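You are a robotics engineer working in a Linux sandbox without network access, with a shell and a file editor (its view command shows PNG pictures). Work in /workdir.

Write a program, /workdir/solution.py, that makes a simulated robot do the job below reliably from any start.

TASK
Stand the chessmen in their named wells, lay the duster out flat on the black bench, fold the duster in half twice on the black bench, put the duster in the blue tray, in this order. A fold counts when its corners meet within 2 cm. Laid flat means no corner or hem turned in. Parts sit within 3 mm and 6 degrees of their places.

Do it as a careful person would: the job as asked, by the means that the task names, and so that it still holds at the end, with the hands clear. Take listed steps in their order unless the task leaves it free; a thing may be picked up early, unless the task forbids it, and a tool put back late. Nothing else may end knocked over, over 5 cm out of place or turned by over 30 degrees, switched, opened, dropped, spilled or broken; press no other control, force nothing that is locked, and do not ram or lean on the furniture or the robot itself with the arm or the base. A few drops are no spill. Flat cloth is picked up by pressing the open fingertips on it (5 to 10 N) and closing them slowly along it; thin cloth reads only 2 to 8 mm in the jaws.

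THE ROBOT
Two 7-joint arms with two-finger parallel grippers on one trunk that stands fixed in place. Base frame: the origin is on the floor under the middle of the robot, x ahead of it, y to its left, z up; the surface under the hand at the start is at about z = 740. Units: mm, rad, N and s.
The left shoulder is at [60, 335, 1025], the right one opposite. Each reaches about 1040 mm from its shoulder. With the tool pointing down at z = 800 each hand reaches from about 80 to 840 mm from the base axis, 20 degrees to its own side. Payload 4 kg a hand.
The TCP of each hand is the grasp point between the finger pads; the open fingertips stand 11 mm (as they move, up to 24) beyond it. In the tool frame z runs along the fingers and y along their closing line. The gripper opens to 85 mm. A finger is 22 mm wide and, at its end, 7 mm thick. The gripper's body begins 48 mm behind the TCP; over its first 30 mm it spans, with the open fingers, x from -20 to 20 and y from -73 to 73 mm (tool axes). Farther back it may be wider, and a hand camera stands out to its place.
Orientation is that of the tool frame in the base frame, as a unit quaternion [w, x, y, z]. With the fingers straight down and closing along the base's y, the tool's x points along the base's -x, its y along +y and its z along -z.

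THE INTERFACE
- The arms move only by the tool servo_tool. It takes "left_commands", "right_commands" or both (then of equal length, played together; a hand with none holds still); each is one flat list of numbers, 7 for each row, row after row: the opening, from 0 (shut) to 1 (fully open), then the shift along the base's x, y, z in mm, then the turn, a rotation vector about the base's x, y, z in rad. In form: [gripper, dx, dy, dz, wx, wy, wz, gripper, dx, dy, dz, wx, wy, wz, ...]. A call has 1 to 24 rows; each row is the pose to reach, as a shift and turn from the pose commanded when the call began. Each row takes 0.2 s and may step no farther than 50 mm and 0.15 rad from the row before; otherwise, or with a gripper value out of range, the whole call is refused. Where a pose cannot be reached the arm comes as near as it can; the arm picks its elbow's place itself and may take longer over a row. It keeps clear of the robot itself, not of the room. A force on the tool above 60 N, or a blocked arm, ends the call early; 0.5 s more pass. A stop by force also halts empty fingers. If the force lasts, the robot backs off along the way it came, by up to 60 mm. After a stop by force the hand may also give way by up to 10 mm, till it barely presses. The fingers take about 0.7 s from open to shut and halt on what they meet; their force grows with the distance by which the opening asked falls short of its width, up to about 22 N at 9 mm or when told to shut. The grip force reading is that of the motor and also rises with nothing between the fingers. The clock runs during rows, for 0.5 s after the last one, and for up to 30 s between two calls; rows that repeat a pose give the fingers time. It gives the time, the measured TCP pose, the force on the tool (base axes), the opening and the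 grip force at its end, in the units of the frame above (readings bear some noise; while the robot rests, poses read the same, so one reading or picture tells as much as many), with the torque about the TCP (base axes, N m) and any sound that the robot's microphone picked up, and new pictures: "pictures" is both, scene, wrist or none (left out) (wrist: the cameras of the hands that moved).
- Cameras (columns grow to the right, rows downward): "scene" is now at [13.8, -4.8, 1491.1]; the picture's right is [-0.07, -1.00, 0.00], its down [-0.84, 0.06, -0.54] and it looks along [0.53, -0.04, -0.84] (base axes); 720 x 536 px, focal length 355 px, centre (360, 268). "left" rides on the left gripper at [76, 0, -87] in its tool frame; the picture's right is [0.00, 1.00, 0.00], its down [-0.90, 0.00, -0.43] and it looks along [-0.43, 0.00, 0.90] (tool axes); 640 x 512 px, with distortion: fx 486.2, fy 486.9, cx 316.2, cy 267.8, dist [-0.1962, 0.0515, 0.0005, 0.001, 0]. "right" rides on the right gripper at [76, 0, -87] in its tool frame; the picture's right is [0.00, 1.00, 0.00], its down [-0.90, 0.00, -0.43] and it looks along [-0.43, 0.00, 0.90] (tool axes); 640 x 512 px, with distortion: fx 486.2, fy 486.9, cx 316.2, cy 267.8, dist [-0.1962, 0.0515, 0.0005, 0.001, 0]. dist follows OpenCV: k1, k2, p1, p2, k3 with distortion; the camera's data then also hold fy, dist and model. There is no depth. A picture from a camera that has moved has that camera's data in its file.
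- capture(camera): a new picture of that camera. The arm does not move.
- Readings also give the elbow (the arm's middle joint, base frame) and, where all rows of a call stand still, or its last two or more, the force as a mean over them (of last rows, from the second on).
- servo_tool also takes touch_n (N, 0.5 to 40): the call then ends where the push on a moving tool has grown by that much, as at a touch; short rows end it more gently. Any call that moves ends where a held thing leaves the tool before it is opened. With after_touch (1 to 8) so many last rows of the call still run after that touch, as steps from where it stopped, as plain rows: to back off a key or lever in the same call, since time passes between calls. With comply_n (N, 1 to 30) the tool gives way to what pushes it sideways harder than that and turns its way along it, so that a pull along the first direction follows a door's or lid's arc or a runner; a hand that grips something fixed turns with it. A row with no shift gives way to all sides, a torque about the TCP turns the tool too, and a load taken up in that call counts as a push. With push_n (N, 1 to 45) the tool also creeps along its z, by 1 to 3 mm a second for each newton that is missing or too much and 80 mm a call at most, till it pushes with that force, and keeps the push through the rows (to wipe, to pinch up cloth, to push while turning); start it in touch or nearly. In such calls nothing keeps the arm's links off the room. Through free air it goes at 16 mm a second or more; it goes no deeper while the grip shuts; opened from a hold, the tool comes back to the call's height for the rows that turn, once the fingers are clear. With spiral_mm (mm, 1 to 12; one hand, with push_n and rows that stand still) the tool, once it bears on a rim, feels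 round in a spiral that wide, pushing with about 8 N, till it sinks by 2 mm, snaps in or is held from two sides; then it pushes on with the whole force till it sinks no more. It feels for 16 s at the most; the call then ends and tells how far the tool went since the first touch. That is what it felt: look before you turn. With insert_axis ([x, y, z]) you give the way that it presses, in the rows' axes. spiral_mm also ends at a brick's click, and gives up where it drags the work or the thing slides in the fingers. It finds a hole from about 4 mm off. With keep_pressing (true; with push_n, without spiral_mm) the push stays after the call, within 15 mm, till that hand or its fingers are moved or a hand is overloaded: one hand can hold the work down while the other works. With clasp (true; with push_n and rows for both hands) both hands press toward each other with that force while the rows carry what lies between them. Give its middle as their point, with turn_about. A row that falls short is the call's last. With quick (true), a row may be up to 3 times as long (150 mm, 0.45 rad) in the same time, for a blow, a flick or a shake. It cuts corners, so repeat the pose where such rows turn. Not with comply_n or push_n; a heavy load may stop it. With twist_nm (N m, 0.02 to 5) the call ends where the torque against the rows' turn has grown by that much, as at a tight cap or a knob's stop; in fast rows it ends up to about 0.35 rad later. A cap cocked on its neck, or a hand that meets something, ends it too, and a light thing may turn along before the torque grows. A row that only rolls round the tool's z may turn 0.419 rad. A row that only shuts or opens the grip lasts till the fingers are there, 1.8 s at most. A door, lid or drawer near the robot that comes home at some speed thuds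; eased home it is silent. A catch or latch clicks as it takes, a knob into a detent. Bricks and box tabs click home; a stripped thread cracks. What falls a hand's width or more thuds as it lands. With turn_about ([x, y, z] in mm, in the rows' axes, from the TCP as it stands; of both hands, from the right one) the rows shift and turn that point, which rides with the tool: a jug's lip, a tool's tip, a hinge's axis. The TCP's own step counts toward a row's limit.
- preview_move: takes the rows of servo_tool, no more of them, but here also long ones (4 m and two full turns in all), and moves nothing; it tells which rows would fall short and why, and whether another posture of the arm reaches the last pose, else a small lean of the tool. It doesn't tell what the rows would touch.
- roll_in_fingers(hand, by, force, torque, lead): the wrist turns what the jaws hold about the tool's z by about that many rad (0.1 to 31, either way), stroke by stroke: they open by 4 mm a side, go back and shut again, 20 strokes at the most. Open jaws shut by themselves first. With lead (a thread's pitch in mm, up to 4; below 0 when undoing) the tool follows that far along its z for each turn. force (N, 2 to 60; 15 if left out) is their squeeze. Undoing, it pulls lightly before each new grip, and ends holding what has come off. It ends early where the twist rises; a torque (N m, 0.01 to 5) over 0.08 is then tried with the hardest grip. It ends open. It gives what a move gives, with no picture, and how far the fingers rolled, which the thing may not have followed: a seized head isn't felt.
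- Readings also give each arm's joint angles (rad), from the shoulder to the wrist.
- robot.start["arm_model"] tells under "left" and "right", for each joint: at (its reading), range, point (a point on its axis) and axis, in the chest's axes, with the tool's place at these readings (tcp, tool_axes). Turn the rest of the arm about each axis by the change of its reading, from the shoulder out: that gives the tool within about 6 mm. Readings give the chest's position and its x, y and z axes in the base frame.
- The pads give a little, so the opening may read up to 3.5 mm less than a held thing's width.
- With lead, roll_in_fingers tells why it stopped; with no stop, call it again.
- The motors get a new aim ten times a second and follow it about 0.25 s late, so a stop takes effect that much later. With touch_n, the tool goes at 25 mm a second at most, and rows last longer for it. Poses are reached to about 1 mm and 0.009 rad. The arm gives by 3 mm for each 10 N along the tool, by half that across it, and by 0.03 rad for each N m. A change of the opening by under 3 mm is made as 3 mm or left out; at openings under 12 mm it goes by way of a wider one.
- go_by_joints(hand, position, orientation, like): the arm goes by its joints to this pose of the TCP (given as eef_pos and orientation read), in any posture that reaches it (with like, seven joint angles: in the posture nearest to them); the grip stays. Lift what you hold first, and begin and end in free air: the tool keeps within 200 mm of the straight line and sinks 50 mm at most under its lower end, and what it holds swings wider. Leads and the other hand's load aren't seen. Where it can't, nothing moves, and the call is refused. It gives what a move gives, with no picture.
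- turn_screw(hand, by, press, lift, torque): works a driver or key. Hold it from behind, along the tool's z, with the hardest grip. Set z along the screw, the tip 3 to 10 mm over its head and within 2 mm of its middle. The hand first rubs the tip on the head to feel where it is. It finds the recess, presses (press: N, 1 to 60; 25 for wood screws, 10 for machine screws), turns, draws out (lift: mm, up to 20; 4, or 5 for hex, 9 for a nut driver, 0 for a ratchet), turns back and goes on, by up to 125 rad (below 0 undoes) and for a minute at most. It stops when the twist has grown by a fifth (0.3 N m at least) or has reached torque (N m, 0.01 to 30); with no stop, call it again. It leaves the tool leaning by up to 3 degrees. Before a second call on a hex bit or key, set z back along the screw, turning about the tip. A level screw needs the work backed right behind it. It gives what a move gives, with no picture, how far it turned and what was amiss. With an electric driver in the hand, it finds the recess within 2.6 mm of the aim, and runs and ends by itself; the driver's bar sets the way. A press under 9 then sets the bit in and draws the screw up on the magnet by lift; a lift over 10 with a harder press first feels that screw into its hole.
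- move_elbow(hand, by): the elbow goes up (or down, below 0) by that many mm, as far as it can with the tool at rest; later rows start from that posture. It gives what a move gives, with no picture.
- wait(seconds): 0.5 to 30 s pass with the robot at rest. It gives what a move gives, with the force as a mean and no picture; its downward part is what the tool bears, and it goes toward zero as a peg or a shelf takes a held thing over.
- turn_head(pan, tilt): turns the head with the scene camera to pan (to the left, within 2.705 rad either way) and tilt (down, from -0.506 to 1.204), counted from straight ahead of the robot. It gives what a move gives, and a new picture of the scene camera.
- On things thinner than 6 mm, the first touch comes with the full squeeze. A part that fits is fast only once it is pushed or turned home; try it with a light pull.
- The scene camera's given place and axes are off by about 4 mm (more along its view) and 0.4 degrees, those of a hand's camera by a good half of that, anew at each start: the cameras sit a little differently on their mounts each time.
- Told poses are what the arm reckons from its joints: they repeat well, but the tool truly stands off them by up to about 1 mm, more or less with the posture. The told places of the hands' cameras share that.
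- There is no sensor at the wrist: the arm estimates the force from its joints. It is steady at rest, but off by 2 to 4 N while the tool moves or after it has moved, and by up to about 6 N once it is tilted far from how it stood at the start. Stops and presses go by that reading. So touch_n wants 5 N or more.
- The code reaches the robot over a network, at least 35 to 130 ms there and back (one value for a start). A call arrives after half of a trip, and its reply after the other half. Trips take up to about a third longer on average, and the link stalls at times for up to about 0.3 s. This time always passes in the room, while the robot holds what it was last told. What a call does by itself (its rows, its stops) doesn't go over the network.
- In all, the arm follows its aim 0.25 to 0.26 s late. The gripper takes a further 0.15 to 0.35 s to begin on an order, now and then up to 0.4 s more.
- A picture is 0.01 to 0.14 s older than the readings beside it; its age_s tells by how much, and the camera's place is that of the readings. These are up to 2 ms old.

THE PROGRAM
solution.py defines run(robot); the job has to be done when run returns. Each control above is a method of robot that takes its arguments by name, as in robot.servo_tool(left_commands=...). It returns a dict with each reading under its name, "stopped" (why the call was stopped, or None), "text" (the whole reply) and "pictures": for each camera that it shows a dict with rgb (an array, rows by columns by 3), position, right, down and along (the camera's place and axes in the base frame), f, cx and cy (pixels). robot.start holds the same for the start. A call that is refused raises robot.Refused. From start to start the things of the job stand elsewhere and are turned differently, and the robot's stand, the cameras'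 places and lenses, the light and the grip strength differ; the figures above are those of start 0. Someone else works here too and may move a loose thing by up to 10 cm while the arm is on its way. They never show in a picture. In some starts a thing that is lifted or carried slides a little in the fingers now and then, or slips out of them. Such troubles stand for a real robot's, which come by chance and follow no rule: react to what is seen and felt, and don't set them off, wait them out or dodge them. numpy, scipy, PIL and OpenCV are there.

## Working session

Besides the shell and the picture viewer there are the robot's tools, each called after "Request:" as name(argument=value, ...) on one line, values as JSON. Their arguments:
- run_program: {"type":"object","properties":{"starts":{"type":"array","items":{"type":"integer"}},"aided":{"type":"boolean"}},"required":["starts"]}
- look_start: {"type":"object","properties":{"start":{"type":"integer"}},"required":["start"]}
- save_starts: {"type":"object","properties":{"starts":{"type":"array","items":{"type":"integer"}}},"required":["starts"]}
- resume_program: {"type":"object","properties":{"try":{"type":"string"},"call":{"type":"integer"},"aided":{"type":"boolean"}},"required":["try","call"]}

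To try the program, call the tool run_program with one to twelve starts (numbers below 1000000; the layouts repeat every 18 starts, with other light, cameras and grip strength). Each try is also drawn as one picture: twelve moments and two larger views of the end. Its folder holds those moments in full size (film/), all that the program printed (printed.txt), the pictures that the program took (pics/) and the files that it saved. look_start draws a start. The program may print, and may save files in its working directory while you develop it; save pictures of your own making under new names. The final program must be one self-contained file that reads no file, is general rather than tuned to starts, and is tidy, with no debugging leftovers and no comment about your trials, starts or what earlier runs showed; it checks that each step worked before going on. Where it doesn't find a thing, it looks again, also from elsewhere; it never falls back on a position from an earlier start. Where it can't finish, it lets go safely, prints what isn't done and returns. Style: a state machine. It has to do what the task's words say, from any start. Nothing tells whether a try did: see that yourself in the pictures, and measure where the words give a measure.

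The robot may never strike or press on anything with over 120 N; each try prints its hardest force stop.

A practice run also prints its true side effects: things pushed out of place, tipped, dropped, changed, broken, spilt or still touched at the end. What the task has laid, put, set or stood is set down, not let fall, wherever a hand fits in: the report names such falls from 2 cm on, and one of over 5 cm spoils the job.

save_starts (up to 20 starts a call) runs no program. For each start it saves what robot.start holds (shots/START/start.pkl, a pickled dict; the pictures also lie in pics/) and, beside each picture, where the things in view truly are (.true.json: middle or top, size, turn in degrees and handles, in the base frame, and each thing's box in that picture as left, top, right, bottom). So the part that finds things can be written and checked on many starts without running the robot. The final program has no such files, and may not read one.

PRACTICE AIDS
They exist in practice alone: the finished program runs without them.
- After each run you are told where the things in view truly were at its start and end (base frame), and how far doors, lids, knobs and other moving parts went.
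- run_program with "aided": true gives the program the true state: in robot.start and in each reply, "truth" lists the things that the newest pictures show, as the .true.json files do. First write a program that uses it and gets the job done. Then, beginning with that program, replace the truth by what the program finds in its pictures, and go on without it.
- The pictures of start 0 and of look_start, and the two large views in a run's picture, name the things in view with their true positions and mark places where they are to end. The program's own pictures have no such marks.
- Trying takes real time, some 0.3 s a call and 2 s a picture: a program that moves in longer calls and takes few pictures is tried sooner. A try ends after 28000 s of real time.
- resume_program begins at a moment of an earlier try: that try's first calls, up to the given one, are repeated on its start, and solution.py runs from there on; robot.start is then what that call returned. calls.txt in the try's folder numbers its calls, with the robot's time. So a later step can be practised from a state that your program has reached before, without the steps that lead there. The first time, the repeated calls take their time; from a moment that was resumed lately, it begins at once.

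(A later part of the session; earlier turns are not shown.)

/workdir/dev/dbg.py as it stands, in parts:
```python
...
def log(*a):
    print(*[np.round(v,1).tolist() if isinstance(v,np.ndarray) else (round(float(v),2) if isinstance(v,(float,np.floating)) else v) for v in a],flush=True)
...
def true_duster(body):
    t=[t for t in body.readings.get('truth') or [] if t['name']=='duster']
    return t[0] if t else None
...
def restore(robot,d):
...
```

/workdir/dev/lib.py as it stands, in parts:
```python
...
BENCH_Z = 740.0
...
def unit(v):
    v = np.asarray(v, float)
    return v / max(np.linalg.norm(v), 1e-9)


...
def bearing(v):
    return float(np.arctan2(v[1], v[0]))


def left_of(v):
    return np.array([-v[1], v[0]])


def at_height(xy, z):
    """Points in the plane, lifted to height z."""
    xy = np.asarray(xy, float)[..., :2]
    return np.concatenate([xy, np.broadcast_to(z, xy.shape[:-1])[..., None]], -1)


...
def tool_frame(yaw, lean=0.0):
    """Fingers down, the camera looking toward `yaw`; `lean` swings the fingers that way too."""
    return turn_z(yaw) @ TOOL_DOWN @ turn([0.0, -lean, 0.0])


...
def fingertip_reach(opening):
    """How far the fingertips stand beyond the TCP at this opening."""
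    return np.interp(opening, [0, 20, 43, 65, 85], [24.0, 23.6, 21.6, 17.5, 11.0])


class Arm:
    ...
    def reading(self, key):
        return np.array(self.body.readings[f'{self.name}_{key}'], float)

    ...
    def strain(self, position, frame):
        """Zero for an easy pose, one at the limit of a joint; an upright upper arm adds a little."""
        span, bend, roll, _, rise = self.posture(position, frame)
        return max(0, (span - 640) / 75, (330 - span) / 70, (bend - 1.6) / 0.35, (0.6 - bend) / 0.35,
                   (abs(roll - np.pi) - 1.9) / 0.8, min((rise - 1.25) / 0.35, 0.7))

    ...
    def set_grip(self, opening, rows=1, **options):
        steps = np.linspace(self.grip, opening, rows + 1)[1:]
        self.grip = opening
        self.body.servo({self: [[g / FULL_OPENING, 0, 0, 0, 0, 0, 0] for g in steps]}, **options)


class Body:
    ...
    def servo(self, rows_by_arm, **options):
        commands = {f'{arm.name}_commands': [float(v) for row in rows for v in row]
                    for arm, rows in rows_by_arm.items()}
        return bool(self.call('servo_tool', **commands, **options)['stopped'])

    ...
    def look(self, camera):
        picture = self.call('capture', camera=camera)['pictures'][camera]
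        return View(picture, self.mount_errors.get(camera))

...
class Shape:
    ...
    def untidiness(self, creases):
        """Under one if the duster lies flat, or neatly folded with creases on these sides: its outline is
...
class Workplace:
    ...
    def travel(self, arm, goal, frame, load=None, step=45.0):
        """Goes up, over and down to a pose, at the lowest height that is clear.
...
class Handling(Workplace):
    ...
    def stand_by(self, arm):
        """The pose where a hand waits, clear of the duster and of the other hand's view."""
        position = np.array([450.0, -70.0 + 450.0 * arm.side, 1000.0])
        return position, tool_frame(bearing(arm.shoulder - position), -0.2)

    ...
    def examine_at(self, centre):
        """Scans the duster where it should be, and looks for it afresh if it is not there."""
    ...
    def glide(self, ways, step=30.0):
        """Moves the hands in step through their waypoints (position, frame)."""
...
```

```bash
cd /workdir && cut -c1-60 runs/063_start41/states.txt | sed -n 28,60p | tr '\n' ' ' | cut -c1-2500; echo; grep -E "scan (7|8|9|10) " runs/063_start41/log.txt | cut -c1-200; grep -n "def true_duster" -A8 dev/dbg.py; ls dev/e_*; grep -l restore dev/e_* | tail -2; cat dev/build.sh; grep -n "def \|^class " src/b_arm.py
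```

```text
{"call": 137, "state": "seat", "front": 268.0, "stand": [582 {"call": 141, "state": "release", "front": 268.0, "stand": [ {"call": 144, "state": "choose", "front": 268.0, "stand": [5 {"call": 144, "state": "take", "front": 268.0, "stand": [582 {"call": 154, "state": "carry", "front": 268.0, "stand": [58 {"call": 156, "state": "seat", "front": 268.0, "stand": [581 {"call": 160, "state": "release", "front": 268.0, "stand": [ {"call": 163, "state": "choose", "front": 268.0, "stand": [5 {"call": 163, "state": "take", "front": 268.0, "stand": [581 {"call": 173, "state": "carry", "front": 268.0, "stand": [58 {"call": 175, "state": "seat", "front": 268.0, "stand": [582 {"call": 179, "state": "release", "front": 268.0, "stand": [ {"call": 182, "state": "choose", "front": 268.0, "stand": [5 {"call": 182, "state": "take", "front": 268.0, "stand": [582 {"call": 192, "state": "carry", "front": 268.0, "stand": [58 {"call": 194, "state": "seat", "front": 268.0, "stand": [582 {"call": 198, "state": "release", "front": 268.0, "stand": [ {"call": 201, "state": "choose", "front": 268.0, "stand": [5 {"call": 201, "state": "inspect", "front": 268.0, "stand": [ {"call": 203, "state": "find_duster", "front": 268.0, "stand {"call": 209, "state": "examine", "front": 268.0, "stand": [ {"call": 217, "state": "spread", "front": 268.0, "stand": [5 {"call": 244, "state": "examine", "front": 268.0, "stand": [ {"call": 260, "state": "spread", "front": 268.0, "stand": [5 {"call": 284, "state": "examine", "front": 268.0, "stand": [ {"call": 301, "state": "spread", "front": 268.0, "stand": [5 {"call": 322, "state": "examine", "front": 268.0, "stand": [ {"call": 338, "state": "spread", "front": 268.0, "stand": [5 {"call": 365, "state": "examine", "front": 268.0, "stand": [ {"call": 373, "state":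 "spread", "front": 268.0, "stand": [5 {"call": 391, "state": "examine", "front": 268.0, "stand": [ {"call": 399, "state": "spread", "front": 268.0, "stand": [5 {"call": 419, "state": "examine", "front": 268.0, "stand": [ 

scan 7 area 0.48 floor 0.59 true 0.48 [[314.0, -192.0, 741.0], [550.0, -40.0, 758.0], [305.0, 32.0, 748.0], [334.0, 53.0, 741.0]] t 525.1 rt 910.56
scan 8 area 0.95 floor -0.05 true 0.93 [[637.0, -168.0, 741.0], [630.0, 120.0, 742.0], [339.0, 85.0, 744.0], [396.0, -190.0, 755.0]] t 584.2 rt 1015.24
scan 9 area 1.01 floor -1.52 true 0.99 [[343.0, -185.0, 741.0], [634.0, -193.0, 741.0], [637.0, 99.0, 741.0], [355.0, 91.0, 754.0]] t 647.5 rt 1125.73
scan 10 area 1.0 floor -2.39 true 0.96 [[355.0, -182.0, 741.0], [648.0, -194.0, 741.0], [647.0, 93.0, 741.0], [371.0, 97.0, 754.0]] t 710.4 rt 1223.49
34:def true_duster(body):
35-    t=[t for t in body.readings.get('truth') or [] if t['name']=='duster']
36-    return t[0] if t else None
37-_TR=[]
38-def trace(body,control,arguments):
39-    if not _TR: _TR.append(open('trace.txt','w')); _TR.append(0)
40-    _TR[1]+=1; r=body.readings; f=lambda k,n=0:' '.join(f'{v:.{n}f}' for v in np.atleast_1d(r.get(k,0)))
41-    print(_TR[1],f"{r['t']:.1f}",control[:7],*[f'{k}={v}' for k,v in arguments.items() if 'comm' not in k and np.isscalar(v)],*[f"|{a[0]} {f(a+'_eef_pos',1)} F {f(a+'_contact_force',1)} o {f(a+'_opening',1)} q {f(a+'_joint angles',1)}" for a in ('left','right')],(r.get('stopped') or '')[:70],file=_TR[0],flush=True)
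42-def draw_shape(shape,views,C=None,marks=(),half=220):
dev/e_batch.py
dev/e_chess.py
dev/e_drop.py
dev/e_flat.py
dev/e_fold.py
dev/e_full.py
#!/bin/bash
# build.sh [experiment.py ...] : concatenates the sources into solution.py
cd /workdir
cat src/*.py dev/dbg.py > dev/lib.py
if [ -n "$1" ]; then cat dev/lib.py "$@" > solution.py; else cat src/*.py > solution.py; fi
python3 -m py_compile solution.py
9:def fingertip_reach(opening):
14:class Arm:
17:    def __init__(self, body, name):
23:    def reading(self, key):
27:    def position(self):
31:    def frame(self):
35:    def opening(self):
39:    def fingertips(self):
43:    def roll(self):
46:    def posture(self, position, frame):
60:    def can_reach(self, position, frame):
64:    def strain(self, position, frame):
70:    def high_elbow(self, position, frame):
74:    def links(self, position, frame):
82:    def raise_elbow(self):
89:    def straighten(self):
100:    def path(self, waypoints, step=45.0, start=None):
127:    def move(self, *waypoints, step=45.0, grip=None):
132:    def shift(self, by, step=45.0, **options):
139:    def set_grip(self, opening, rows=1, **options):
145:class Body:
148:    def __init__(self, robot):
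155:    def call(self, control, **arguments):
164:    def servo(self, rows_by_arm, **options):
169:    def play(self, paths, tolerance=8.0):
190:    def other(self, arm):
193:    def gap_between(self, poses):
198:    def look(self, camera):
202:    def aim_head(self, point):
```

```bash
cd /workdir && sed -n 100,200p src/b_arm.py; grep -n "def travel" -A32 src/j_workplace.py; grep -n "def tool_frame" -A6 src/a_head.py; grep -n '"call": 391' runs/063_start41/states.txt | cut -c1-900
```

```text
    def path(self, waypoints, step=45.0, start=None):
        """Rows (grip, position, frame) through waypoints (position, frame), either may be None.

        The wrist turns the way round that keeps its last joint in range.
        """
        position, frame, roll = self.position if start is None else start, self.frame, self.roll
        swing, yaw = swing_and_yaw(frame)
        toward = bearing(position - WRIST_TO_TCP * frame[:, 2] - self.reading('elbow'))
        rows = []
        for goal, goal_frame in waypoints:
            goal = position if goal is None else np.asarray(goal, float)
            keep_frame = goal_frame is None
            goal_frame = frame if keep_frame else goal_frame
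            goal_swing, goal_yaw = swing_and_yaw(goal_frame)
            _, _, goal_roll, goal_toward, _ = self.posture(goal, goal_frame)
            expected = 0.0 if keep_frame else goal_roll - roll + wrap(goal_toward - toward)
            yaw_change = expected + wrap(goal_yaw - yaw - expected)
            swing_change = np.linalg.norm(goal_swing - swing)
            count = int(np.ceil(max(np.linalg.norm(goal - position) / step,
                                    (abs(yaw_change) + swing_change) / 0.14, 1)))
            for t in np.arange(1, count + 1) / count:
                between = turn(swing + t * (goal_swing - swing)) @ tool_frame(yaw + t * yaw_change)
                rows.append((self.grip, position + t * (goal - position), between))
            roll += yaw_change - wrap(goal_toward - toward)
            position, frame, swing, yaw, toward = goal, goal_frame, goal_swing, goal_yaw, goal_toward
        return rows

    def move(self, *waypoints, step=45.0, grip=None):
        if grip is not None:
            self.grip = grip
        self.body.play({self: self.path(waypoints, step)})

    def shift(self, by, step=45.0, **options):
        """A straight move relative to the commanded pose. Tells whether it was stopped."""
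        count = int(np.clip(np.ceil(np.linalg.norm(by) / step), 1, 24))
        rows = [[self.grip / FULL_OPENING, *np.multiply(by, (k + 1) / count), 0, 0, 0]
                for k in range(count)]
        return self.body.servo({self: rows}, **options)

    def set_grip(self, opening, rows=1, **options):
        steps = np.linspace(self.grip, opening, rows + 1)[1:]
        self.grip = opening
        self.body.servo({self: [[g / FULL_OPENING, 0, 0, 0, 0, 0, 0] for g in steps]}, **options)


class Body:
    """The robot: both arms, the head and the cameras."""

    def __init__(self, robot):
        self.robot = robot
        self.readings = dict(robot.start)
        self.left, self.right = Arm(self, 'left'), Arm(self, 'right')
        self.arms = (self.left, self.right)
        self.mount_errors = {}

    def call(self, control, **arguments):
        try:
            reply = getattr(self.robot, control)(**arguments)
        except self.robot.Refused as refusal:
            raise Setback(f'{control} was refused: {refusal}') from refusal
        self.readings.update(reply)
        trace(self,control,arguments) #DBG
        return reply

    def servo(self, rows_by_arm, **options):
        commands = {f'{arm.name}_commands': [float(v) for row in rows for v in row]
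                    for arm, rows in rows_by_arm.items()}
        return bool(self.call('servo_tool', **commands, **options)['stopped'])

    def play(self, paths, tolerance=8.0):
        """Plays the arms' paths together, and raises a Setback if one does not get there."""
        count = max(len(path) for path in paths.values())
        bases = {arm: (arm.position, arm.frame) for arm in paths}
        for first in range(0, count, ROWS_PER_CALL):
            rows = {arm: [] for arm in paths}
            for arm, path in paths.items():
                origin, origin_frame = bases[arm]
                for k in range(first, min(first + ROWS_PER_CALL, count)):
                    grip, position, frame = path[min(k, len(path) - 1)]
                    rows[arm].append([grip / FULL_OPENING, *(position - origin),
                                      *rotvec_of(frame @ origin_frame.T)])
                arm.grip, bases[arm] = grip, (position, frame)
            stopped = self.servo(rows)
            for arm, (position, frame) in bases.items():
                if (np.linalg.norm(arm.position - position) > tolerance
                        or np.linalg.norm(rotvec_of(frame @ arm.frame.T)) > 0.08):
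                    why = self.readings['stopped'] if stopped else 'out of reach'
                    flog('short',arm.name,arm.position,position,rotvec_of(frame @ arm.frame.T)*57,arm.reading('joint angles'),self.readings['stopped']) #DBG
                    raise Setback(f'the {arm.name} hand did not arrive: {why}')

    def other(self, arm):
        return self.left if arm is self.right else self.right

    def gap_between(self, poses):
        """How near the middle lines of the two arms come, given a pose for each."""
        left, right = (arm.links(*poses[arm]) for arm in self.arms)
        return np.linalg.norm(left[:, None] - right, axis=2).min()

    def look(self, camera):
        picture = self.call('capture', camera=camera)['pictures'][camera]
        return View(picture, self.mount_errors.get(camera))
53:    def travel(self, arm, goal, frame, load=None, step=45.0):
54-        """Goes up, over and down to a pose, at the lowest height that is clear.
55-
56-        `load` holds points of what is carried, in the tool frame.
57-        """
58-        goal, start, points = np.asarray(goal, float), arm.position, self.obstacles()
59-        outward = unit((start + goal)[:2] / 2 - arm.shoulder[:2])
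60-
61-        def safe(position, row_frame):
62-            if (not 250 < arm.posture(position, row_frame)[0] < 728
63-                    or lowest_point(position, row_frame, arm.grip) < BENCH_Z + 14
64-                    or hand_clearance(position, row_frame, arm.grip, points) < 14):
65-                return False
66-            if load is None:
67-                return True
68-            carried = position + load @ row_frame.T
69-            near = points[np.linalg.norm(points - carried.mean(0), axis=1) < 80]
70-            return (carried[:, 2].min() > BENCH_Z + 14
71-                    and np.linalg.norm(near[:, None] - carried, axis=2).min(initial=np.inf) > 14)
72-
73-        lowest = min(start[2], goal[2])
74-        for rise, bow in itertools.product(np.arange(0, 330, 20), (0, 70)):
75-            height = lowest + rise
76-            first, last = at_height(start, max(height, start[2])), at_height(goal, max(height, goal[2]))
77-            across = [(last, frame)]
78-            if bow:
79-                across.insert(0, ((first + last) / 2 + at_height(bow * outward, 0), None))
80-            if all(safe(*row[1:]) for row in arm.path(across, 25.0, start=first)):
81-                ends = [(first, None)] if first[2] > start[2] + 1 else []
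82-                return arm.move(*ends, *across, *([(goal, frame)] if last[2] > goal[2] + 1 else []), step=step)
83-        raise Setback(f'there is no clear way for the {arm.name} hand')
84-
85-    def park(self, *arms):
68:def tool_frame(yaw, lean=0.0):
69-    """Fingers down, the camera looking toward `yaw`; `lean` swings the fingers that way too."""
70-    return turn_z(yaw) @ TOOL_DOWN @ turn([0.0, -lean, 0.0])
71-
72-
73-def swing_and_yaw(frame):
74-    """Splits a tool frame into a swing away from straight down and a yaw."""
58:{"call": 391, "state": "examine", "front": 268.0, "stand": [583.0147, 340.06557, 2.56196], "tray": [489.2272, -380.82942, 0.00075], "labels": ["BISHOP", "QUEEN", "KING", "BISHOP", "ROOK", "KNIGHT", "KNIGHT", "ROOK"], "seated": [0, 1, 2, 3, 4, 5, 6, 7], "lane": [472.0, -40.0, 0.0, -204.0, 281.34531], "creases": [], "expected": [445.0, -40.0], "leaflet": [[773.34531, 47.04305], [830.65469, 480.95695]], "mount": {"right": [-0.9142, 1.9615, 1.01778, -0.00222, -0.00102, -0.00014], "left": [1.04934, -2.02112, 2.94978, 0.00224, 0.00148, 0.00031]}}
```

```bash
cd /workdir && python3 - <<'EOF'
d=[l for l in open('runs/063_start41/states.txt') if l.startswith('{"call": 391')][0].strip()
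open('dev/e_cone.py','w').write('STATE=_json.loads(%r)\n'%d+'''
def cone(job,arm,txt):
    b=job.body; v=b.look(arm.name); b.look('scene'); t=true_duster(b); C=np.array(t['own_corners']); c=C[3]
    a,bb=unit(C[0,:2]-c[:2]),unit(C[2,:2]-c[:2]); cv2.imwrite(f'cone_{txt}.png',v.rgb[...,::-1])
    log(txt,C.round().tolist(),'t',b.readings['t']); return c,unit(a+bb)
def tip_pose(place,rise,yaw,opening=0): 
    f=tool_frame(yaw); return at_height(place,BENCH_Z+rise)-fingertip_reach(opening)*f[:,2],f
def run(robot):
    job=restore(robot,STATE); arm=job.right; job.travel(job.left,*job.stand_by(job.left))
    c,inw=cone(job,arm,'0'); yaw=min(bearing(left_of(inw))+np.array([0,np.pi]),key=lambda y:arm.strain(*tip_pose(c[:2],100,y)))
    def iron(start,end,force,rows):
        arm.grip=0.0; job.travel(arm,*tip_pose(c[:2]+start*inw,60,yaw)); job.glide({arm:[tip_pose(c[:2]+start*inw,4,yaw)]},10)
        job.glide({arm:[tip_pose(c[:2]+end*inw,4,yaw)]},4)
        job.body.servo({arm:[[0,0,0,0,0,0,0]]*rows},push_n=force); log('  pressed',arm.fingertips,arm.reading('contact_force'))
        job.body.servo({arm:[[0,0,0,r,0,0,0] for r in (5,15,30,60,90)]})
    iron(16,-5,10,10); c,inw=cone(job,arm,'1')
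    if c[2]>746: iron(16,-2,30,24); c,inw=cone(job,arm,'2')
    for k,(inset,opening,shut) in enumerate(((0,30,14),(0,36,0))):
        if c[2]<=746: break
        arm.grip=0.0; job.travel(arm,*tip_pose(c[:2]+16*inw,60,yaw)); mid=c[:2]+inset*inw
        arm.set_grip(opening); job.glide({arm:[tip_pose(mid+(opening/2+3.5+10)*inw,4,yaw,opening)]},10)
        job.glide({arm:[tip_pose(mid+4*inw,4,yaw,opening)]},4)
        job.body.servo({arm:[[opening/85,0,0,0,0,0,0]]*8},push_n=7)
        job.body.servo({arm:[[o/85,0,0,0,0,0,0] for o in [*np.linspace(opening,shut,5),shut,shut,shut]]},push_n=7); log('  pinched',arm.opening)
        cv2.imwrite(f'cone_p{k}.png',job.body.look(arm.name).rgb[...,::-1])
        job.body.servo({arm:[[o/85,0,0,0,0,0,0] for o in np.linspace(14,opening+6,5)]},push_n=7); arm.grip=opening+6
        job.body.servo({arm:[[arm.grip/85,0,0,r,0,0,0] for r in (5,15,30,60,90)]}); c,inw=cone(job,arm,str(3+k))
    job.examine_at(job.expected); log(job.shape.untidiness([]))
''')
EOF
dev/build.sh dev/e_cone.py && python3 dev/lint.py | tail -3; grep -n "^def log" -A5 dev/dbg.py
```

```text
undefined []
attrs ['Refused', 'SimpleNamespace', 'discard', 'format_exc', 'fun', 'loads', 'time', 'write']
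unused ['brief', 'truth', 'crop', 'load_scan', 'dump_views', 'run_view', 'overlay', 'sees']
5:def log(*a):
6-    print(*[np.round(v,1).tolist() if isinstance(v,np.ndarray) else (round(float(v),2) if isinstance(v,(float,np.floating)) else v) for v in a],flush=True)
7-def brief(arm,tag=''):
8-    r=arm.body.readings; log(tag,'t',r['t'],arm.name[0],arm.position,'F',arm.reading('contact_force'),'o',arm.opening,'g',arm.reading('grip_force'),(r['stopped'] or '')[:40],'rt',round(_time.time()-_T0))
9-def truth(body,name='duster',cam='scene'):
10-    if cam: body.look(cam)
```

Request:
resume_program(try="063_start41", call=391, aided=true)

```text
start 41: the program ran to its end; ended at 711 s after 55 calls; force stops 0; side effects: none; picture: runs/064_start41/film.png
truly, at the start (base frame, mm): cream show stand middle [583.0, 339.0, 752.0], turned 147.0 degrees; red bishop middle [361.0, 284.0, 771.0], turned 24.0 degrees; red queen middle [422.0, 173.0, 779.0], turned -86.0 degrees; red king middle [338.0, 146.0, 786.0], turned 42.0 degrees; red bishop middle [381.0, 434.0, 771.0], turned 147.0 degrees; red rook middle [358.0, 227.0, 766.0], turned 179.0 degrees; red knight middle [590.0, 150.0, 769.0], turned 57.0 degrees; red knight middle [511.0, 178.0, 769.0], turned 179.0 degrees; red rook middle [309.0, 203.0, 766.0], turned -95.0 degrees; duster middle [538.0, 21.0, 757.0], its own corners [[605.0, -20.0, 750.0], [531.0, -88.0, 741.0], [475.0, 25.0, 741.0], [574.0, 108.0, 741.0]], 22% lying open; black bench top [660.0, -20.0, 740.0], turned -90.0 degrees; tray top [490.0, -380.0, 744.0], turned -90.0 degrees; blue tray middle [490.0, -380.0, 751.0], turned -90.0 degrees
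truly, at the end (base frame, mm): cream show stand middle [583.0, 339.0, 752.0], turned 147.0 degrees; red bishop middle [501.0, 350.0, 787.0], turned 21.0 degrees; red queen middle [585.0, 296.0, 795.0], turned -90.0 degrees; red king middle [542.0, 322.0, 802.0], turned -31.0 degrees; red bishop middle [627.0, 268.0, 787.0], turned 143.0 degrees; red rook middle [657.0, 316.0, 782.0], turned 148.0 degrees; red knight middle [573.0, 370.0, 785.0], turned 147.0 degrees; red knight middle [615.0, 343.0, 785.0], turned 147.0 degrees; red rook middle [531.0, 396.0, 782.0], turned -122.0 degrees; duster middle [689.0, -71.0, 753.0], its own corners [[723.0, 4.0, 742.0], [779.0, -20.0, 742.0], [677.0, 30.0, 741.0], [616.0, -197.0, 745.0]], 37% lying open; black bench top [660.0, -20.0, 740.0], turned -90.0 degrees; tray top [490.0, -380.0, 744.0], turned -90.0 degrees; blue tray middle [490.0, -380.0, 751.0], turned -90.0 degrees
0 [[719.0, 10.0, 741.0], [781.0, -16.0, 742.0], [692.0, 25.0, 741.0], [631.0, -155.0, 755.0]] t 638.4
  pressed [630.0, -159.1, 741.0] [-0.6, 0.2, 9.5]
1 [[719.0, 10.0, 741.0], [781.0, -16.0, 742.0], [692.0, 25.0, 741.0], [621.0, -174.0, 750.0]] t 648.5
  pressed [624.2, -175.3, 740.2] [-5.6, -2.0, 30.1]
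2 [[719.0, 10.0, 741.0], [781.0, -16.0, 742.0], [692.0, 25.0, 741.0], [621.0, -173.0, 750.0]] t 659.9
  pinched 14.1
3 [[719.0, 10.0, 741.0], [781.0, -16.0, 742.0], [692.0, 25.0, 741.0], [621.0, -172.0, 752.0]] t 673.8
  pinched 2.0
4 [[723.0, 4.0, 742.0], [779.0, -20.0, 742.0], [677.0, 30.0, 741.0], [616.0, -197.0, 745.0]] t 689.8
71.47
```

```bash
cd /workdir && ls runs/064_start41/ && python3 -c "
import cv2,numpy as np
I=[cv2.imread(f'runs/064_start41/cone_{k}.png') for k in ('0','1','2','p0','3','p1','4')]; I+=[I[0]*0]
I=[cv2.resize(i,(480,384)) for i in I]
cv2.imwrite('pics/m.png',np.vstack([np.hstack(I[:4]),np.hstack(I[4:])]))"
```

```text
calls.txt
cone_0.png
cone_1.png
cone_2.png
cone_3.png
cone_4.png
cone_p0.png
cone_p1.png
film
film.png
log.txt
pics
printed.txt
scan00.pkl
scan00.png
scan01.pkl
scan01.png
solution.py
trace.txt
```

View /workdir/pics/m.png

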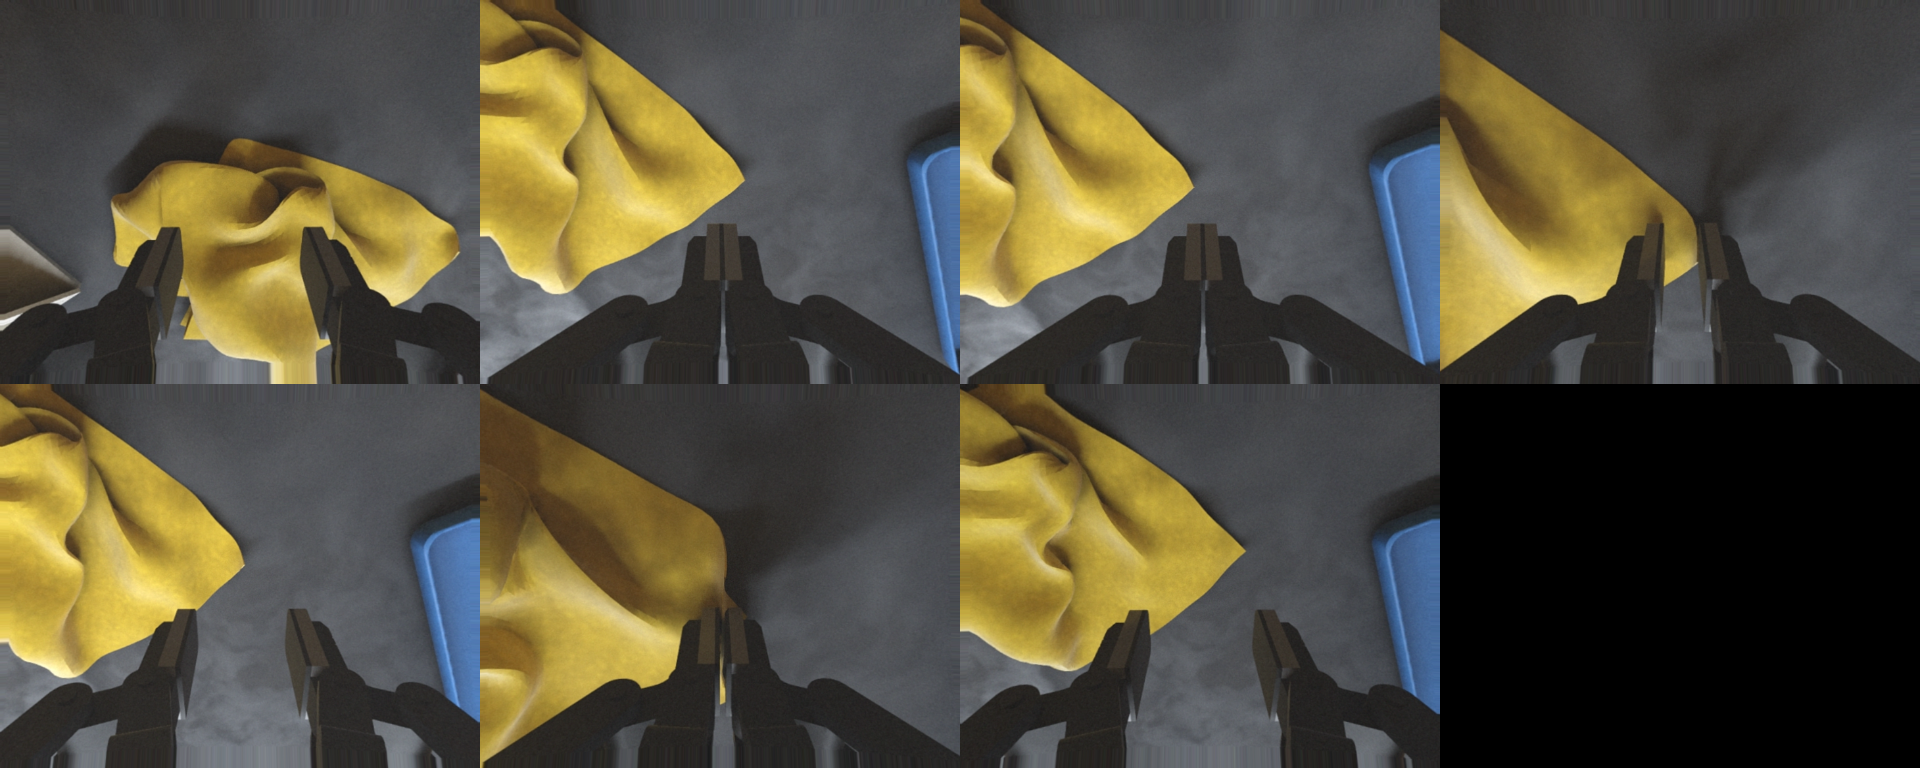

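```bash
cd /workdir && python3 - <<'EOF'
s=open('dev/e_cone.py').read(); s=s[:s.index('def run(robot)')]
s+='''def run(robot):
    job=restore(robot,STATE); arm=job.right; job.travel(job.left,*job.stand_by(job.left))
    c,inw=cone(job,arm,'0'); yaw=min(bearing(left_of(inw))+np.array([0,np.pi]),key=lambda y:arm.strain(*tip_pose(c[:2],100,y)))
    K=np.array([620.,-178.])
    for k in range(2):
        arm.grip=0.0; job.travel(arm,*tip_pose(K+INSET*inw,60,yaw)); job.glide({arm:[tip_pose(K+INSET*inw,6,yaw)]},10)
        job.body.servo({arm:[[0,0,0,0,0,0,0]]*8},push_n=7)
        w=[14,(14+WIDE)/2,WIDE,WIDE]
        job.body.servo({arm:[[o/85,*(-o/2*inw),0,0,0,0] for o in [*w,*w[::-1],0,0,0]]},push_n=7); log('  pinched',arm.opening,arm.fingertips)
        cv2.imwrite(f'cone_p{k}.png',job.body.look(arm.name).rgb[...,::-1])
        job.body.servo({arm:[[o/85,*(-o/2*inw),0,0,0,0] for o in w]},push_n=7); arm.grip=WIDE
        job.body.servo({arm:[[arm.grip/85,0,0,r,0,0,0] for r in (5,15,30,60,90)]}); c,_=cone(job,arm,str(1+k))
        K=c[:2]-(14-np.sqrt(max(14**2-(c[2]-741)**2,0)))*inw
INSET,WIDE=28,27
'''
open('dev/e_cone.py','w').write(s)
EOF
dev/build.sh dev/e_cone.py
```

```text
(no output)
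```

Request:
resume_program(try="063_start41", call=391, aided=true)

```text
start 41: the program ran to its end; ended at 662 s after 21 calls; force stops 0; side effects: none; picture: runs/065_start41/film.png
truly, at the start (base frame, mm): cream show stand middle [583.0, 339.0, 752.0], turned 147.0 degrees; red bishop middle [361.0, 284.0, 771.0], turned 24.0 degrees; red queen middle [422.0, 173.0, 779.0], turned -86.0 degrees; red king middle [338.0, 146.0, 786.0], turned 42.0 degrees; red bishop middle [381.0, 434.0, 771.0], turned 147.0 degrees; red rook middle [358.0, 227.0, 766.0], turned 179.0 degrees; red knight middle [590.0, 150.0, 769.0], turned 57.0 degrees; red knight middle [511.0, 178.0, 769.0], turned 179.0 degrees; red rook middle [309.0, 203.0, 766.0], turned -95.0 degrees; duster middle [538.0, 21.0, 757.0], its own corners [[605.0, -20.0, 750.0], [531.0, -88.0, 741.0], [475.0, 25.0, 741.0], [574.0, 108.0, 741.0]], 22% lying open; black bench top [660.0, -20.0, 740.0], turned -90.0 degrees; tray top [490.0, -380.0, 744.0], turned -90.0 degrees; blue tray middle [490.0, -380.0, 751.0], turned -90.0 degrees
truly, at the end (base frame, mm): cream show stand middle [583.0, 339.0, 752.0], turned 147.0 degrees; red bishop middle [501.0, 350.0, 787.0], turned 21.0 degrees; red queen middle [585.0, 296.0, 795.0], turned -90.0 degrees; red king middle [542.0, 322.0, 802.0], turned -31.0 degrees; red bishop middle [627.0, 268.0, 787.0], turned 143.0 degrees; red rook middle [657.0, 316.0, 782.0], turned 148.0 degrees; red knight middle [573.0, 370.0, 785.0], turned 147.0 degrees; red knight middle [615.0, 343.0, 785.0], turned 147.0 degrees; red rook middle [531.0, 396.0, 782.0], turned -122.0 degrees; duster middle [691.0, -72.0, 753.0], its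 own corners [[724.0, 3.0, 741.0], [780.0, -22.0, 742.0], [684.0, 28.0, 741.0], [618.0, -188.0, 752.0]], 37% lying open; black bench top [660.0, -20.0, 740.0], turned -90.0 degrees; tray top [490.0, -380.0, 744.0], turned -90.0 degrees; blue tray middle [490.0, -380.0, 751.0], turned -90.0 degrees
0 [[719.0, 10.0, 741.0], [781.0, -16.0, 742.0], [692.0, 25.0, 741.0], [631.0, -155.0, 755.0]] t 638.4
  pinched 0.9 [633.5, -152.8, 741.3]
1 [[722.0, 6.0, 741.0], [781.0, -20.0, 742.0], [692.0, 25.0, 741.0], [621.0, -178.0, 751.0]] t 650.5
  pinched 0.0 [633.0, -155.9, 741.0]
2 [[724.0, 3.0, 741.0], [780.0, -22.0, 742.0], [684.0, 28.0, 741.0], [618.0, -188.0, 752.0]] t 662.0
```

```bash
cd /workdir && python3 - <<'EOF'
s=open('dev/e_cone.py').read(); s=s[:s.index('def run(robot)')]
s+='''def run(robot):
    job=restore(robot,STATE); arm=job.right; job.travel(job.left,*job.stand_by(job.left))
    c,inw=cone(job,arm,'0'); yaw=min(bearing(left_of(inw))+np.array([0,np.pi]),key=lambda y:arm.strain(*tip_pose(c[:2],100,y)))
    K=np.array([621.,-177.])
    for k in range(2):
        arm.grip=WIDE; job.travel(arm,*tip_pose(K+(MID+36)*inw,60,yaw,WIDE)); job.glide({arm:[tip_pose(K+(MID+36)*inw,4,yaw,WIDE)]},10)
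        job.glide({arm:[tip_pose(K+MID*inw,4,yaw,WIDE)]},6)
        job.body.servo({arm:[[WIDE/85,0,0,0,0,0,0]]*8},push_n=7)
        job.body.servo({arm:[[o/85,*((WIDE-o)/2*inw),0,0,0,0] for o in [*np.linspace(WIDE,15,5)[1:],0,0,0]]},push_n=7); log('  pinched',arm.opening,arm.fingertips)
        cv2.imwrite(f'cone_p{k}.png',job.body.look(arm.name).rgb[...,::-1])
        job.body.servo({arm:[[o/85,*(-o/2*inw),0,0,0,0] for o in np.linspace(14,WIDE+6,5)]},push_n=7); arm.grip=WIDE+6
        job.body.servo({arm:[[arm.grip/85,0,0,r,0,0,0] for r in (5,15,30,60,90)]}); c,_=cone(job,arm,str(1+k))
        K=c[:2]-(14-np.sqrt(max(14**2-(c[2]-741)**2,0)))*inw
MID,WIDE=11,36
'''
open('dev/e_cone.py','w').write(s)
EOF
dev/build.sh dev/e_cone.py
```

```text
(no output)
```

Request:
resume_program(try="063_start41", call=391, aided=true)

```text
start 41: the program ran to its end; ended at 665 s after 23 calls; force stops 0; side effects: none; picture: runs/066_start41/film.png
truly, at the start (base frame, mm): cream show stand middle [583.0, 339.0, 752.0], turned 147.0 degrees; red bishop middle [361.0, 284.0, 771.0], turned 24.0 degrees; red queen middle [422.0, 173.0, 779.0], turned -86.0 degrees; red king middle [338.0, 146.0, 786.0], turned 42.0 degrees; red bishop middle [381.0, 434.0, 771.0], turned 147.0 degrees; red rook middle [358.0, 227.0, 766.0], turned 179.0 degrees; red knight middle [590.0, 150.0, 769.0], turned 57.0 degrees; red knight middle [511.0, 178.0, 769.0], turned 179.0 degrees; red rook middle [309.0, 203.0, 766.0], turned -95.0 degrees; duster middle [538.0, 21.0, 757.0], its own corners [[605.0, -20.0, 750.0], [531.0, -88.0, 741.0], [475.0, 25.0, 741.0], [574.0, 108.0, 741.0]], 22% lying open; black bench top [660.0, -20.0, 740.0], turned -90.0 degrees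; tray top [490.0, -380.0, 744.0], turned -90.0 degrees; blue tray middle [490.0, -380.0, 751.0], turned -90.0 degrees
truly, at the end (base frame, mm): cream show stand middle [583.0, 339.0, 752.0], turned 147.0 degrees; red bishop middle [501.0, 350.0, 787.0], turned 21.0 degrees; red queen middle [585.0, 296.0, 795.0], turned -90.0 degrees; red king middle [542.0, 322.0, 802.0], turned -31.0 degrees; red bishop middle [627.0, 268.0, 787.0], turned 143.0 degrees; red rook middle [657.0, 316.0, 782.0], turned 148.0 degrees; red knight middle [573.0, 370.0, 785.0], turned 147.0 degrees; red knight middle [615.0, 343.0, 785.0], turned 147.0 degrees; red rook middle [531.0, 396.0, 782.0], turned -122.0 degrees; duster middle [684.0, -83.0, 753.0], its own corners [[727.0, -7.0, 741.0], [777.0, -26.0, 742.0], [664.0, 27.0, 741.0], [614.0, -210.0, 750.0]], 39% lying open; black bench top [660.0, -20.0, 740.0], turned -90.0 degrees; tray top [490.0, -380.0, 744.0], turned -90.0 degrees; blue tray middle [490.0, -380.0, 751.0], turned -90.0 degrees
0 [[719.0, 10.0, 741.0], [781.0, -16.0, 742.0], [692.0, 25.0, 741.0], [631.0, -155.0, 755.0]] t 638.4
  pinched 2.0 [633.8, -151.2, 741.1]
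1 [[721.0, 8.0, 741.0], [781.0, -17.0, 742.0], [692.0, 26.0, 741.0], [624.0, -182.0, 750.0]] t 651.8
  pinched 1.5 [635.7, -159.1, 741.1]
2 [[727.0, -7.0, 741.0], [777.0, -26.0, 742.0], [664.0, 27.0, 741.0], [614.0, -210.0, 750.0]] t 664.6
```

```bash
cd /workdir && python3 -c "
import cv2,numpy as np
I=[cv2.imread(f'runs/{r}_start41/cone_{k}.png') for r in ('065','066') for k in ('p0','1','p1','2')]
I=[cv2.resize(i,(480,384)) for i in I]
cv2.imwrite('pics/m.png',np.vstack([np.hstack(I[:4]),np.hstack(I[4:])]))"
```

```text
(no output)
```

View /workdir/pics/m.png

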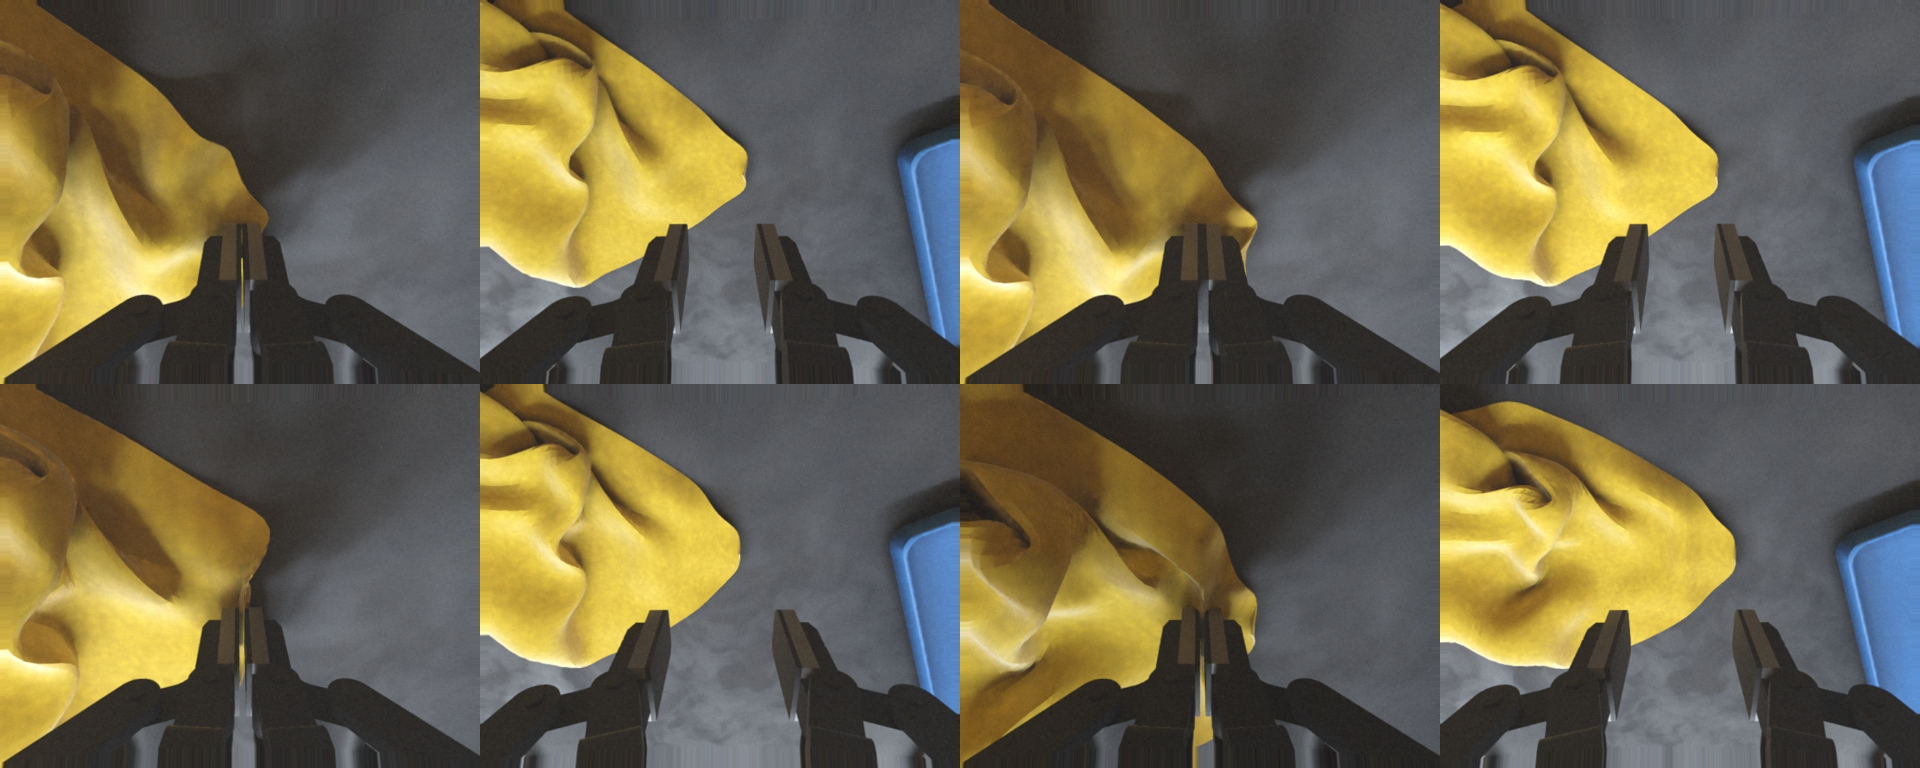

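```bash
cd /workdir && python3 - <<'EOF'
s=open('dev/e_cone.py').read(); s=s[:s.index('def run(robot)')]
s+='''def run(robot):
    job=restore(robot,STATE); arm=job.right; job.travel(job.left,*job.stand_by(job.left))
    c,inw=cone(job,arm,'0'); yaw=min(bearing(left_of(inw))+np.array([0,np.pi]),key=lambda y:arm.strain(*tip_pose(c[:2],100,y)))
    K=np.array([621.,-177.])
    arm.grip=0.0; job.travel(arm,*tip_pose(K+44*inw,60,yaw)); job.glide({arm:[tip_pose(K+44*inw,7.5,yaw)]},10)
    job.glide({arm:[tip_pose(K+7*inw,7.5,yaw)]},6)
    job.body.servo({arm:[[0,0,0,0,0,0,0]]*8},push_n=10); log('  pressed',arm.fingertips,arm.reading('contact_force'))
    cv2.imwrite(f'cone_p0.png',job.body.look(arm.name).rgb[...,::-1])
    job.body.servo({arm:[[0,0,0,r,0,0,0] for r in (5,15,30,60,90)]}); c,_=cone(job,arm,'1')
    K=c[:2]-(15-np.sqrt(max(15**2-(c[2]-741)**2,0)))*inw; WIDE=34
    arm.grip=WIDE; job.travel(arm,*tip_pose(K+18*inw,60,yaw,WIDE)); job.glide({arm:[tip_pose(K+18*inw,6,yaw,WIDE)]},10)
    job.body.servo({arm:[[WIDE/85,0,0,0,0,0,0]]*8},push_n=7)
    job.body.servo({arm:[[o/85,*((WIDE-o)/2*inw),0,0,0,0] for o in [*np.linspace(WIDE,15,5)[1:],0,0,0]]},push_n=7); log('  pinched',arm.opening,arm.fingertips)
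    cv2.imwrite(f'cone_p1.png',job.body.look(arm.name).rgb[...,::-1])
    job.body.servo({arm:[[o/85,*(-o/2*inw),0,0,0,0] for o in np.linspace(14,WIDE,5)]},push_n=7); arm.grip=WIDE
    job.body.servo({arm:[[arm.grip/85,0,0,r,0,0,0] for r in (5,15,30,60,90)]}); c,_=cone(job,arm,'2')
'''
open('dev/e_cone.py','w').write(s)
EOF
dev/build.sh dev/e_cone.py
```

```text
(no output)
```

Request:
resume_program(try="063_start41", call=391, aided=true)

```text
start 41: the program ran to its end; ended at 660 s after 20 calls; force stops 0; side effects: none; picture: runs/067_start41/film.png
truly, at the start (base frame, mm): cream show stand middle [583.0, 339.0, 752.0], turned 147.0 degrees; red bishop middle [361.0, 284.0, 771.0], turned 24.0 degrees; red queen middle [422.0, 173.0, 779.0], turned -86.0 degrees; red king middle [338.0, 146.0, 786.0], turned 42.0 degrees; red bishop middle [381.0, 434.0, 771.0], turned 147.0 degrees; red rook middle [358.0, 227.0, 766.0], turned 179.0 degrees; red knight middle [590.0, 150.0, 769.0], turned 57.0 degrees; red knight middle [511.0, 178.0, 769.0], turned 179.0 degrees; red rook middle [309.0, 203.0, 766.0], turned -95.0 degrees; duster middle [538.0, 21.0, 757.0], its own corners [[605.0, -20.0, 750.0], [531.0, -88.0, 741.0], [475.0, 25.0, 741.0], [574.0, 108.0, 741.0]], 22% lying open; black bench top [660.0, -20.0, 740.0], turned -90.0 degrees; tray top [490.0, -380.0, 744.0], turned -90.0 degrees; blue tray middle [490.0, -380.0, 751.0], turned -90.0 degrees
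truly, at the end (base frame, mm): cream show stand middle [583.0, 339.0, 752.0], turned 147.0 degrees; red bishop middle [501.0, 350.0, 787.0], turned 21.0 degrees; red queen middle [585.0, 296.0, 795.0], turned -90.0 degrees; red king middle [542.0, 322.0, 802.0], turned -31.0 degrees; red bishop middle [627.0, 268.0, 787.0], turned 143.0 degrees; red rook middle [657.0, 316.0, 782.0], turned 148.0 degrees; red knight middle [573.0, 370.0, 785.0], turned 147.0 degrees; red knight middle [615.0, 343.0, 785.0], turned 147.0 degrees; red rook middle [531.0, 396.0, 782.0], turned -122.0 degrees; duster middle [698.0, -63.0, 753.0], its own corners [[720.0, 9.0, 741.0], [781.0, -16.0, 742.0], [692.0, 25.0, 741.0], [623.0, -170.0, 751.0]], 34% lying open; black bench top [660.0, -20.0, 740.0], turned -90.0 degrees; tray top [490.0, -380.0, 744.0], turned -90.0 degrees; blue tray middle [490.0, -380.0, 751.0], turned -90.0 degrees
0 [[719.0, 10.0, 741.0], [781.0, -16.0, 742.0], [692.0, 25.0, 741.0], [631.0, -155.0, 755.0]] t 638.4
  pressed [625.5, -170.4, 740.8] [-0.5, -0.3, 9.3]
1 [[720.0, 9.0, 741.0], [781.0, -16.0, 742.0], [692.0, 25.0, 741.0], [618.0, -181.0, 748.0]] t 648.4
  pinched 1.5 [633.5, -150.5, 741.2]
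2 [[720.0, 9.0, 741.0], [781.0, -16.0, 742.0], [692.0, 25.0, 741.0], [623.0, -170.0, 751.0]] t 659.4
```

```bash
cd /workdir && python3 -c "
import cv2,numpy as np
I=[cv2.imread(f'runs/{r}_start41/cone_{k}.png') for r in ('067',) for k in ('p0','1','p1','2')]
I=[cv2.resize(i,(480,384)) for i in I]
cv2.imwrite('pics/m.png',np.hstack(I[:4]))"
```

```text
(no output)
```

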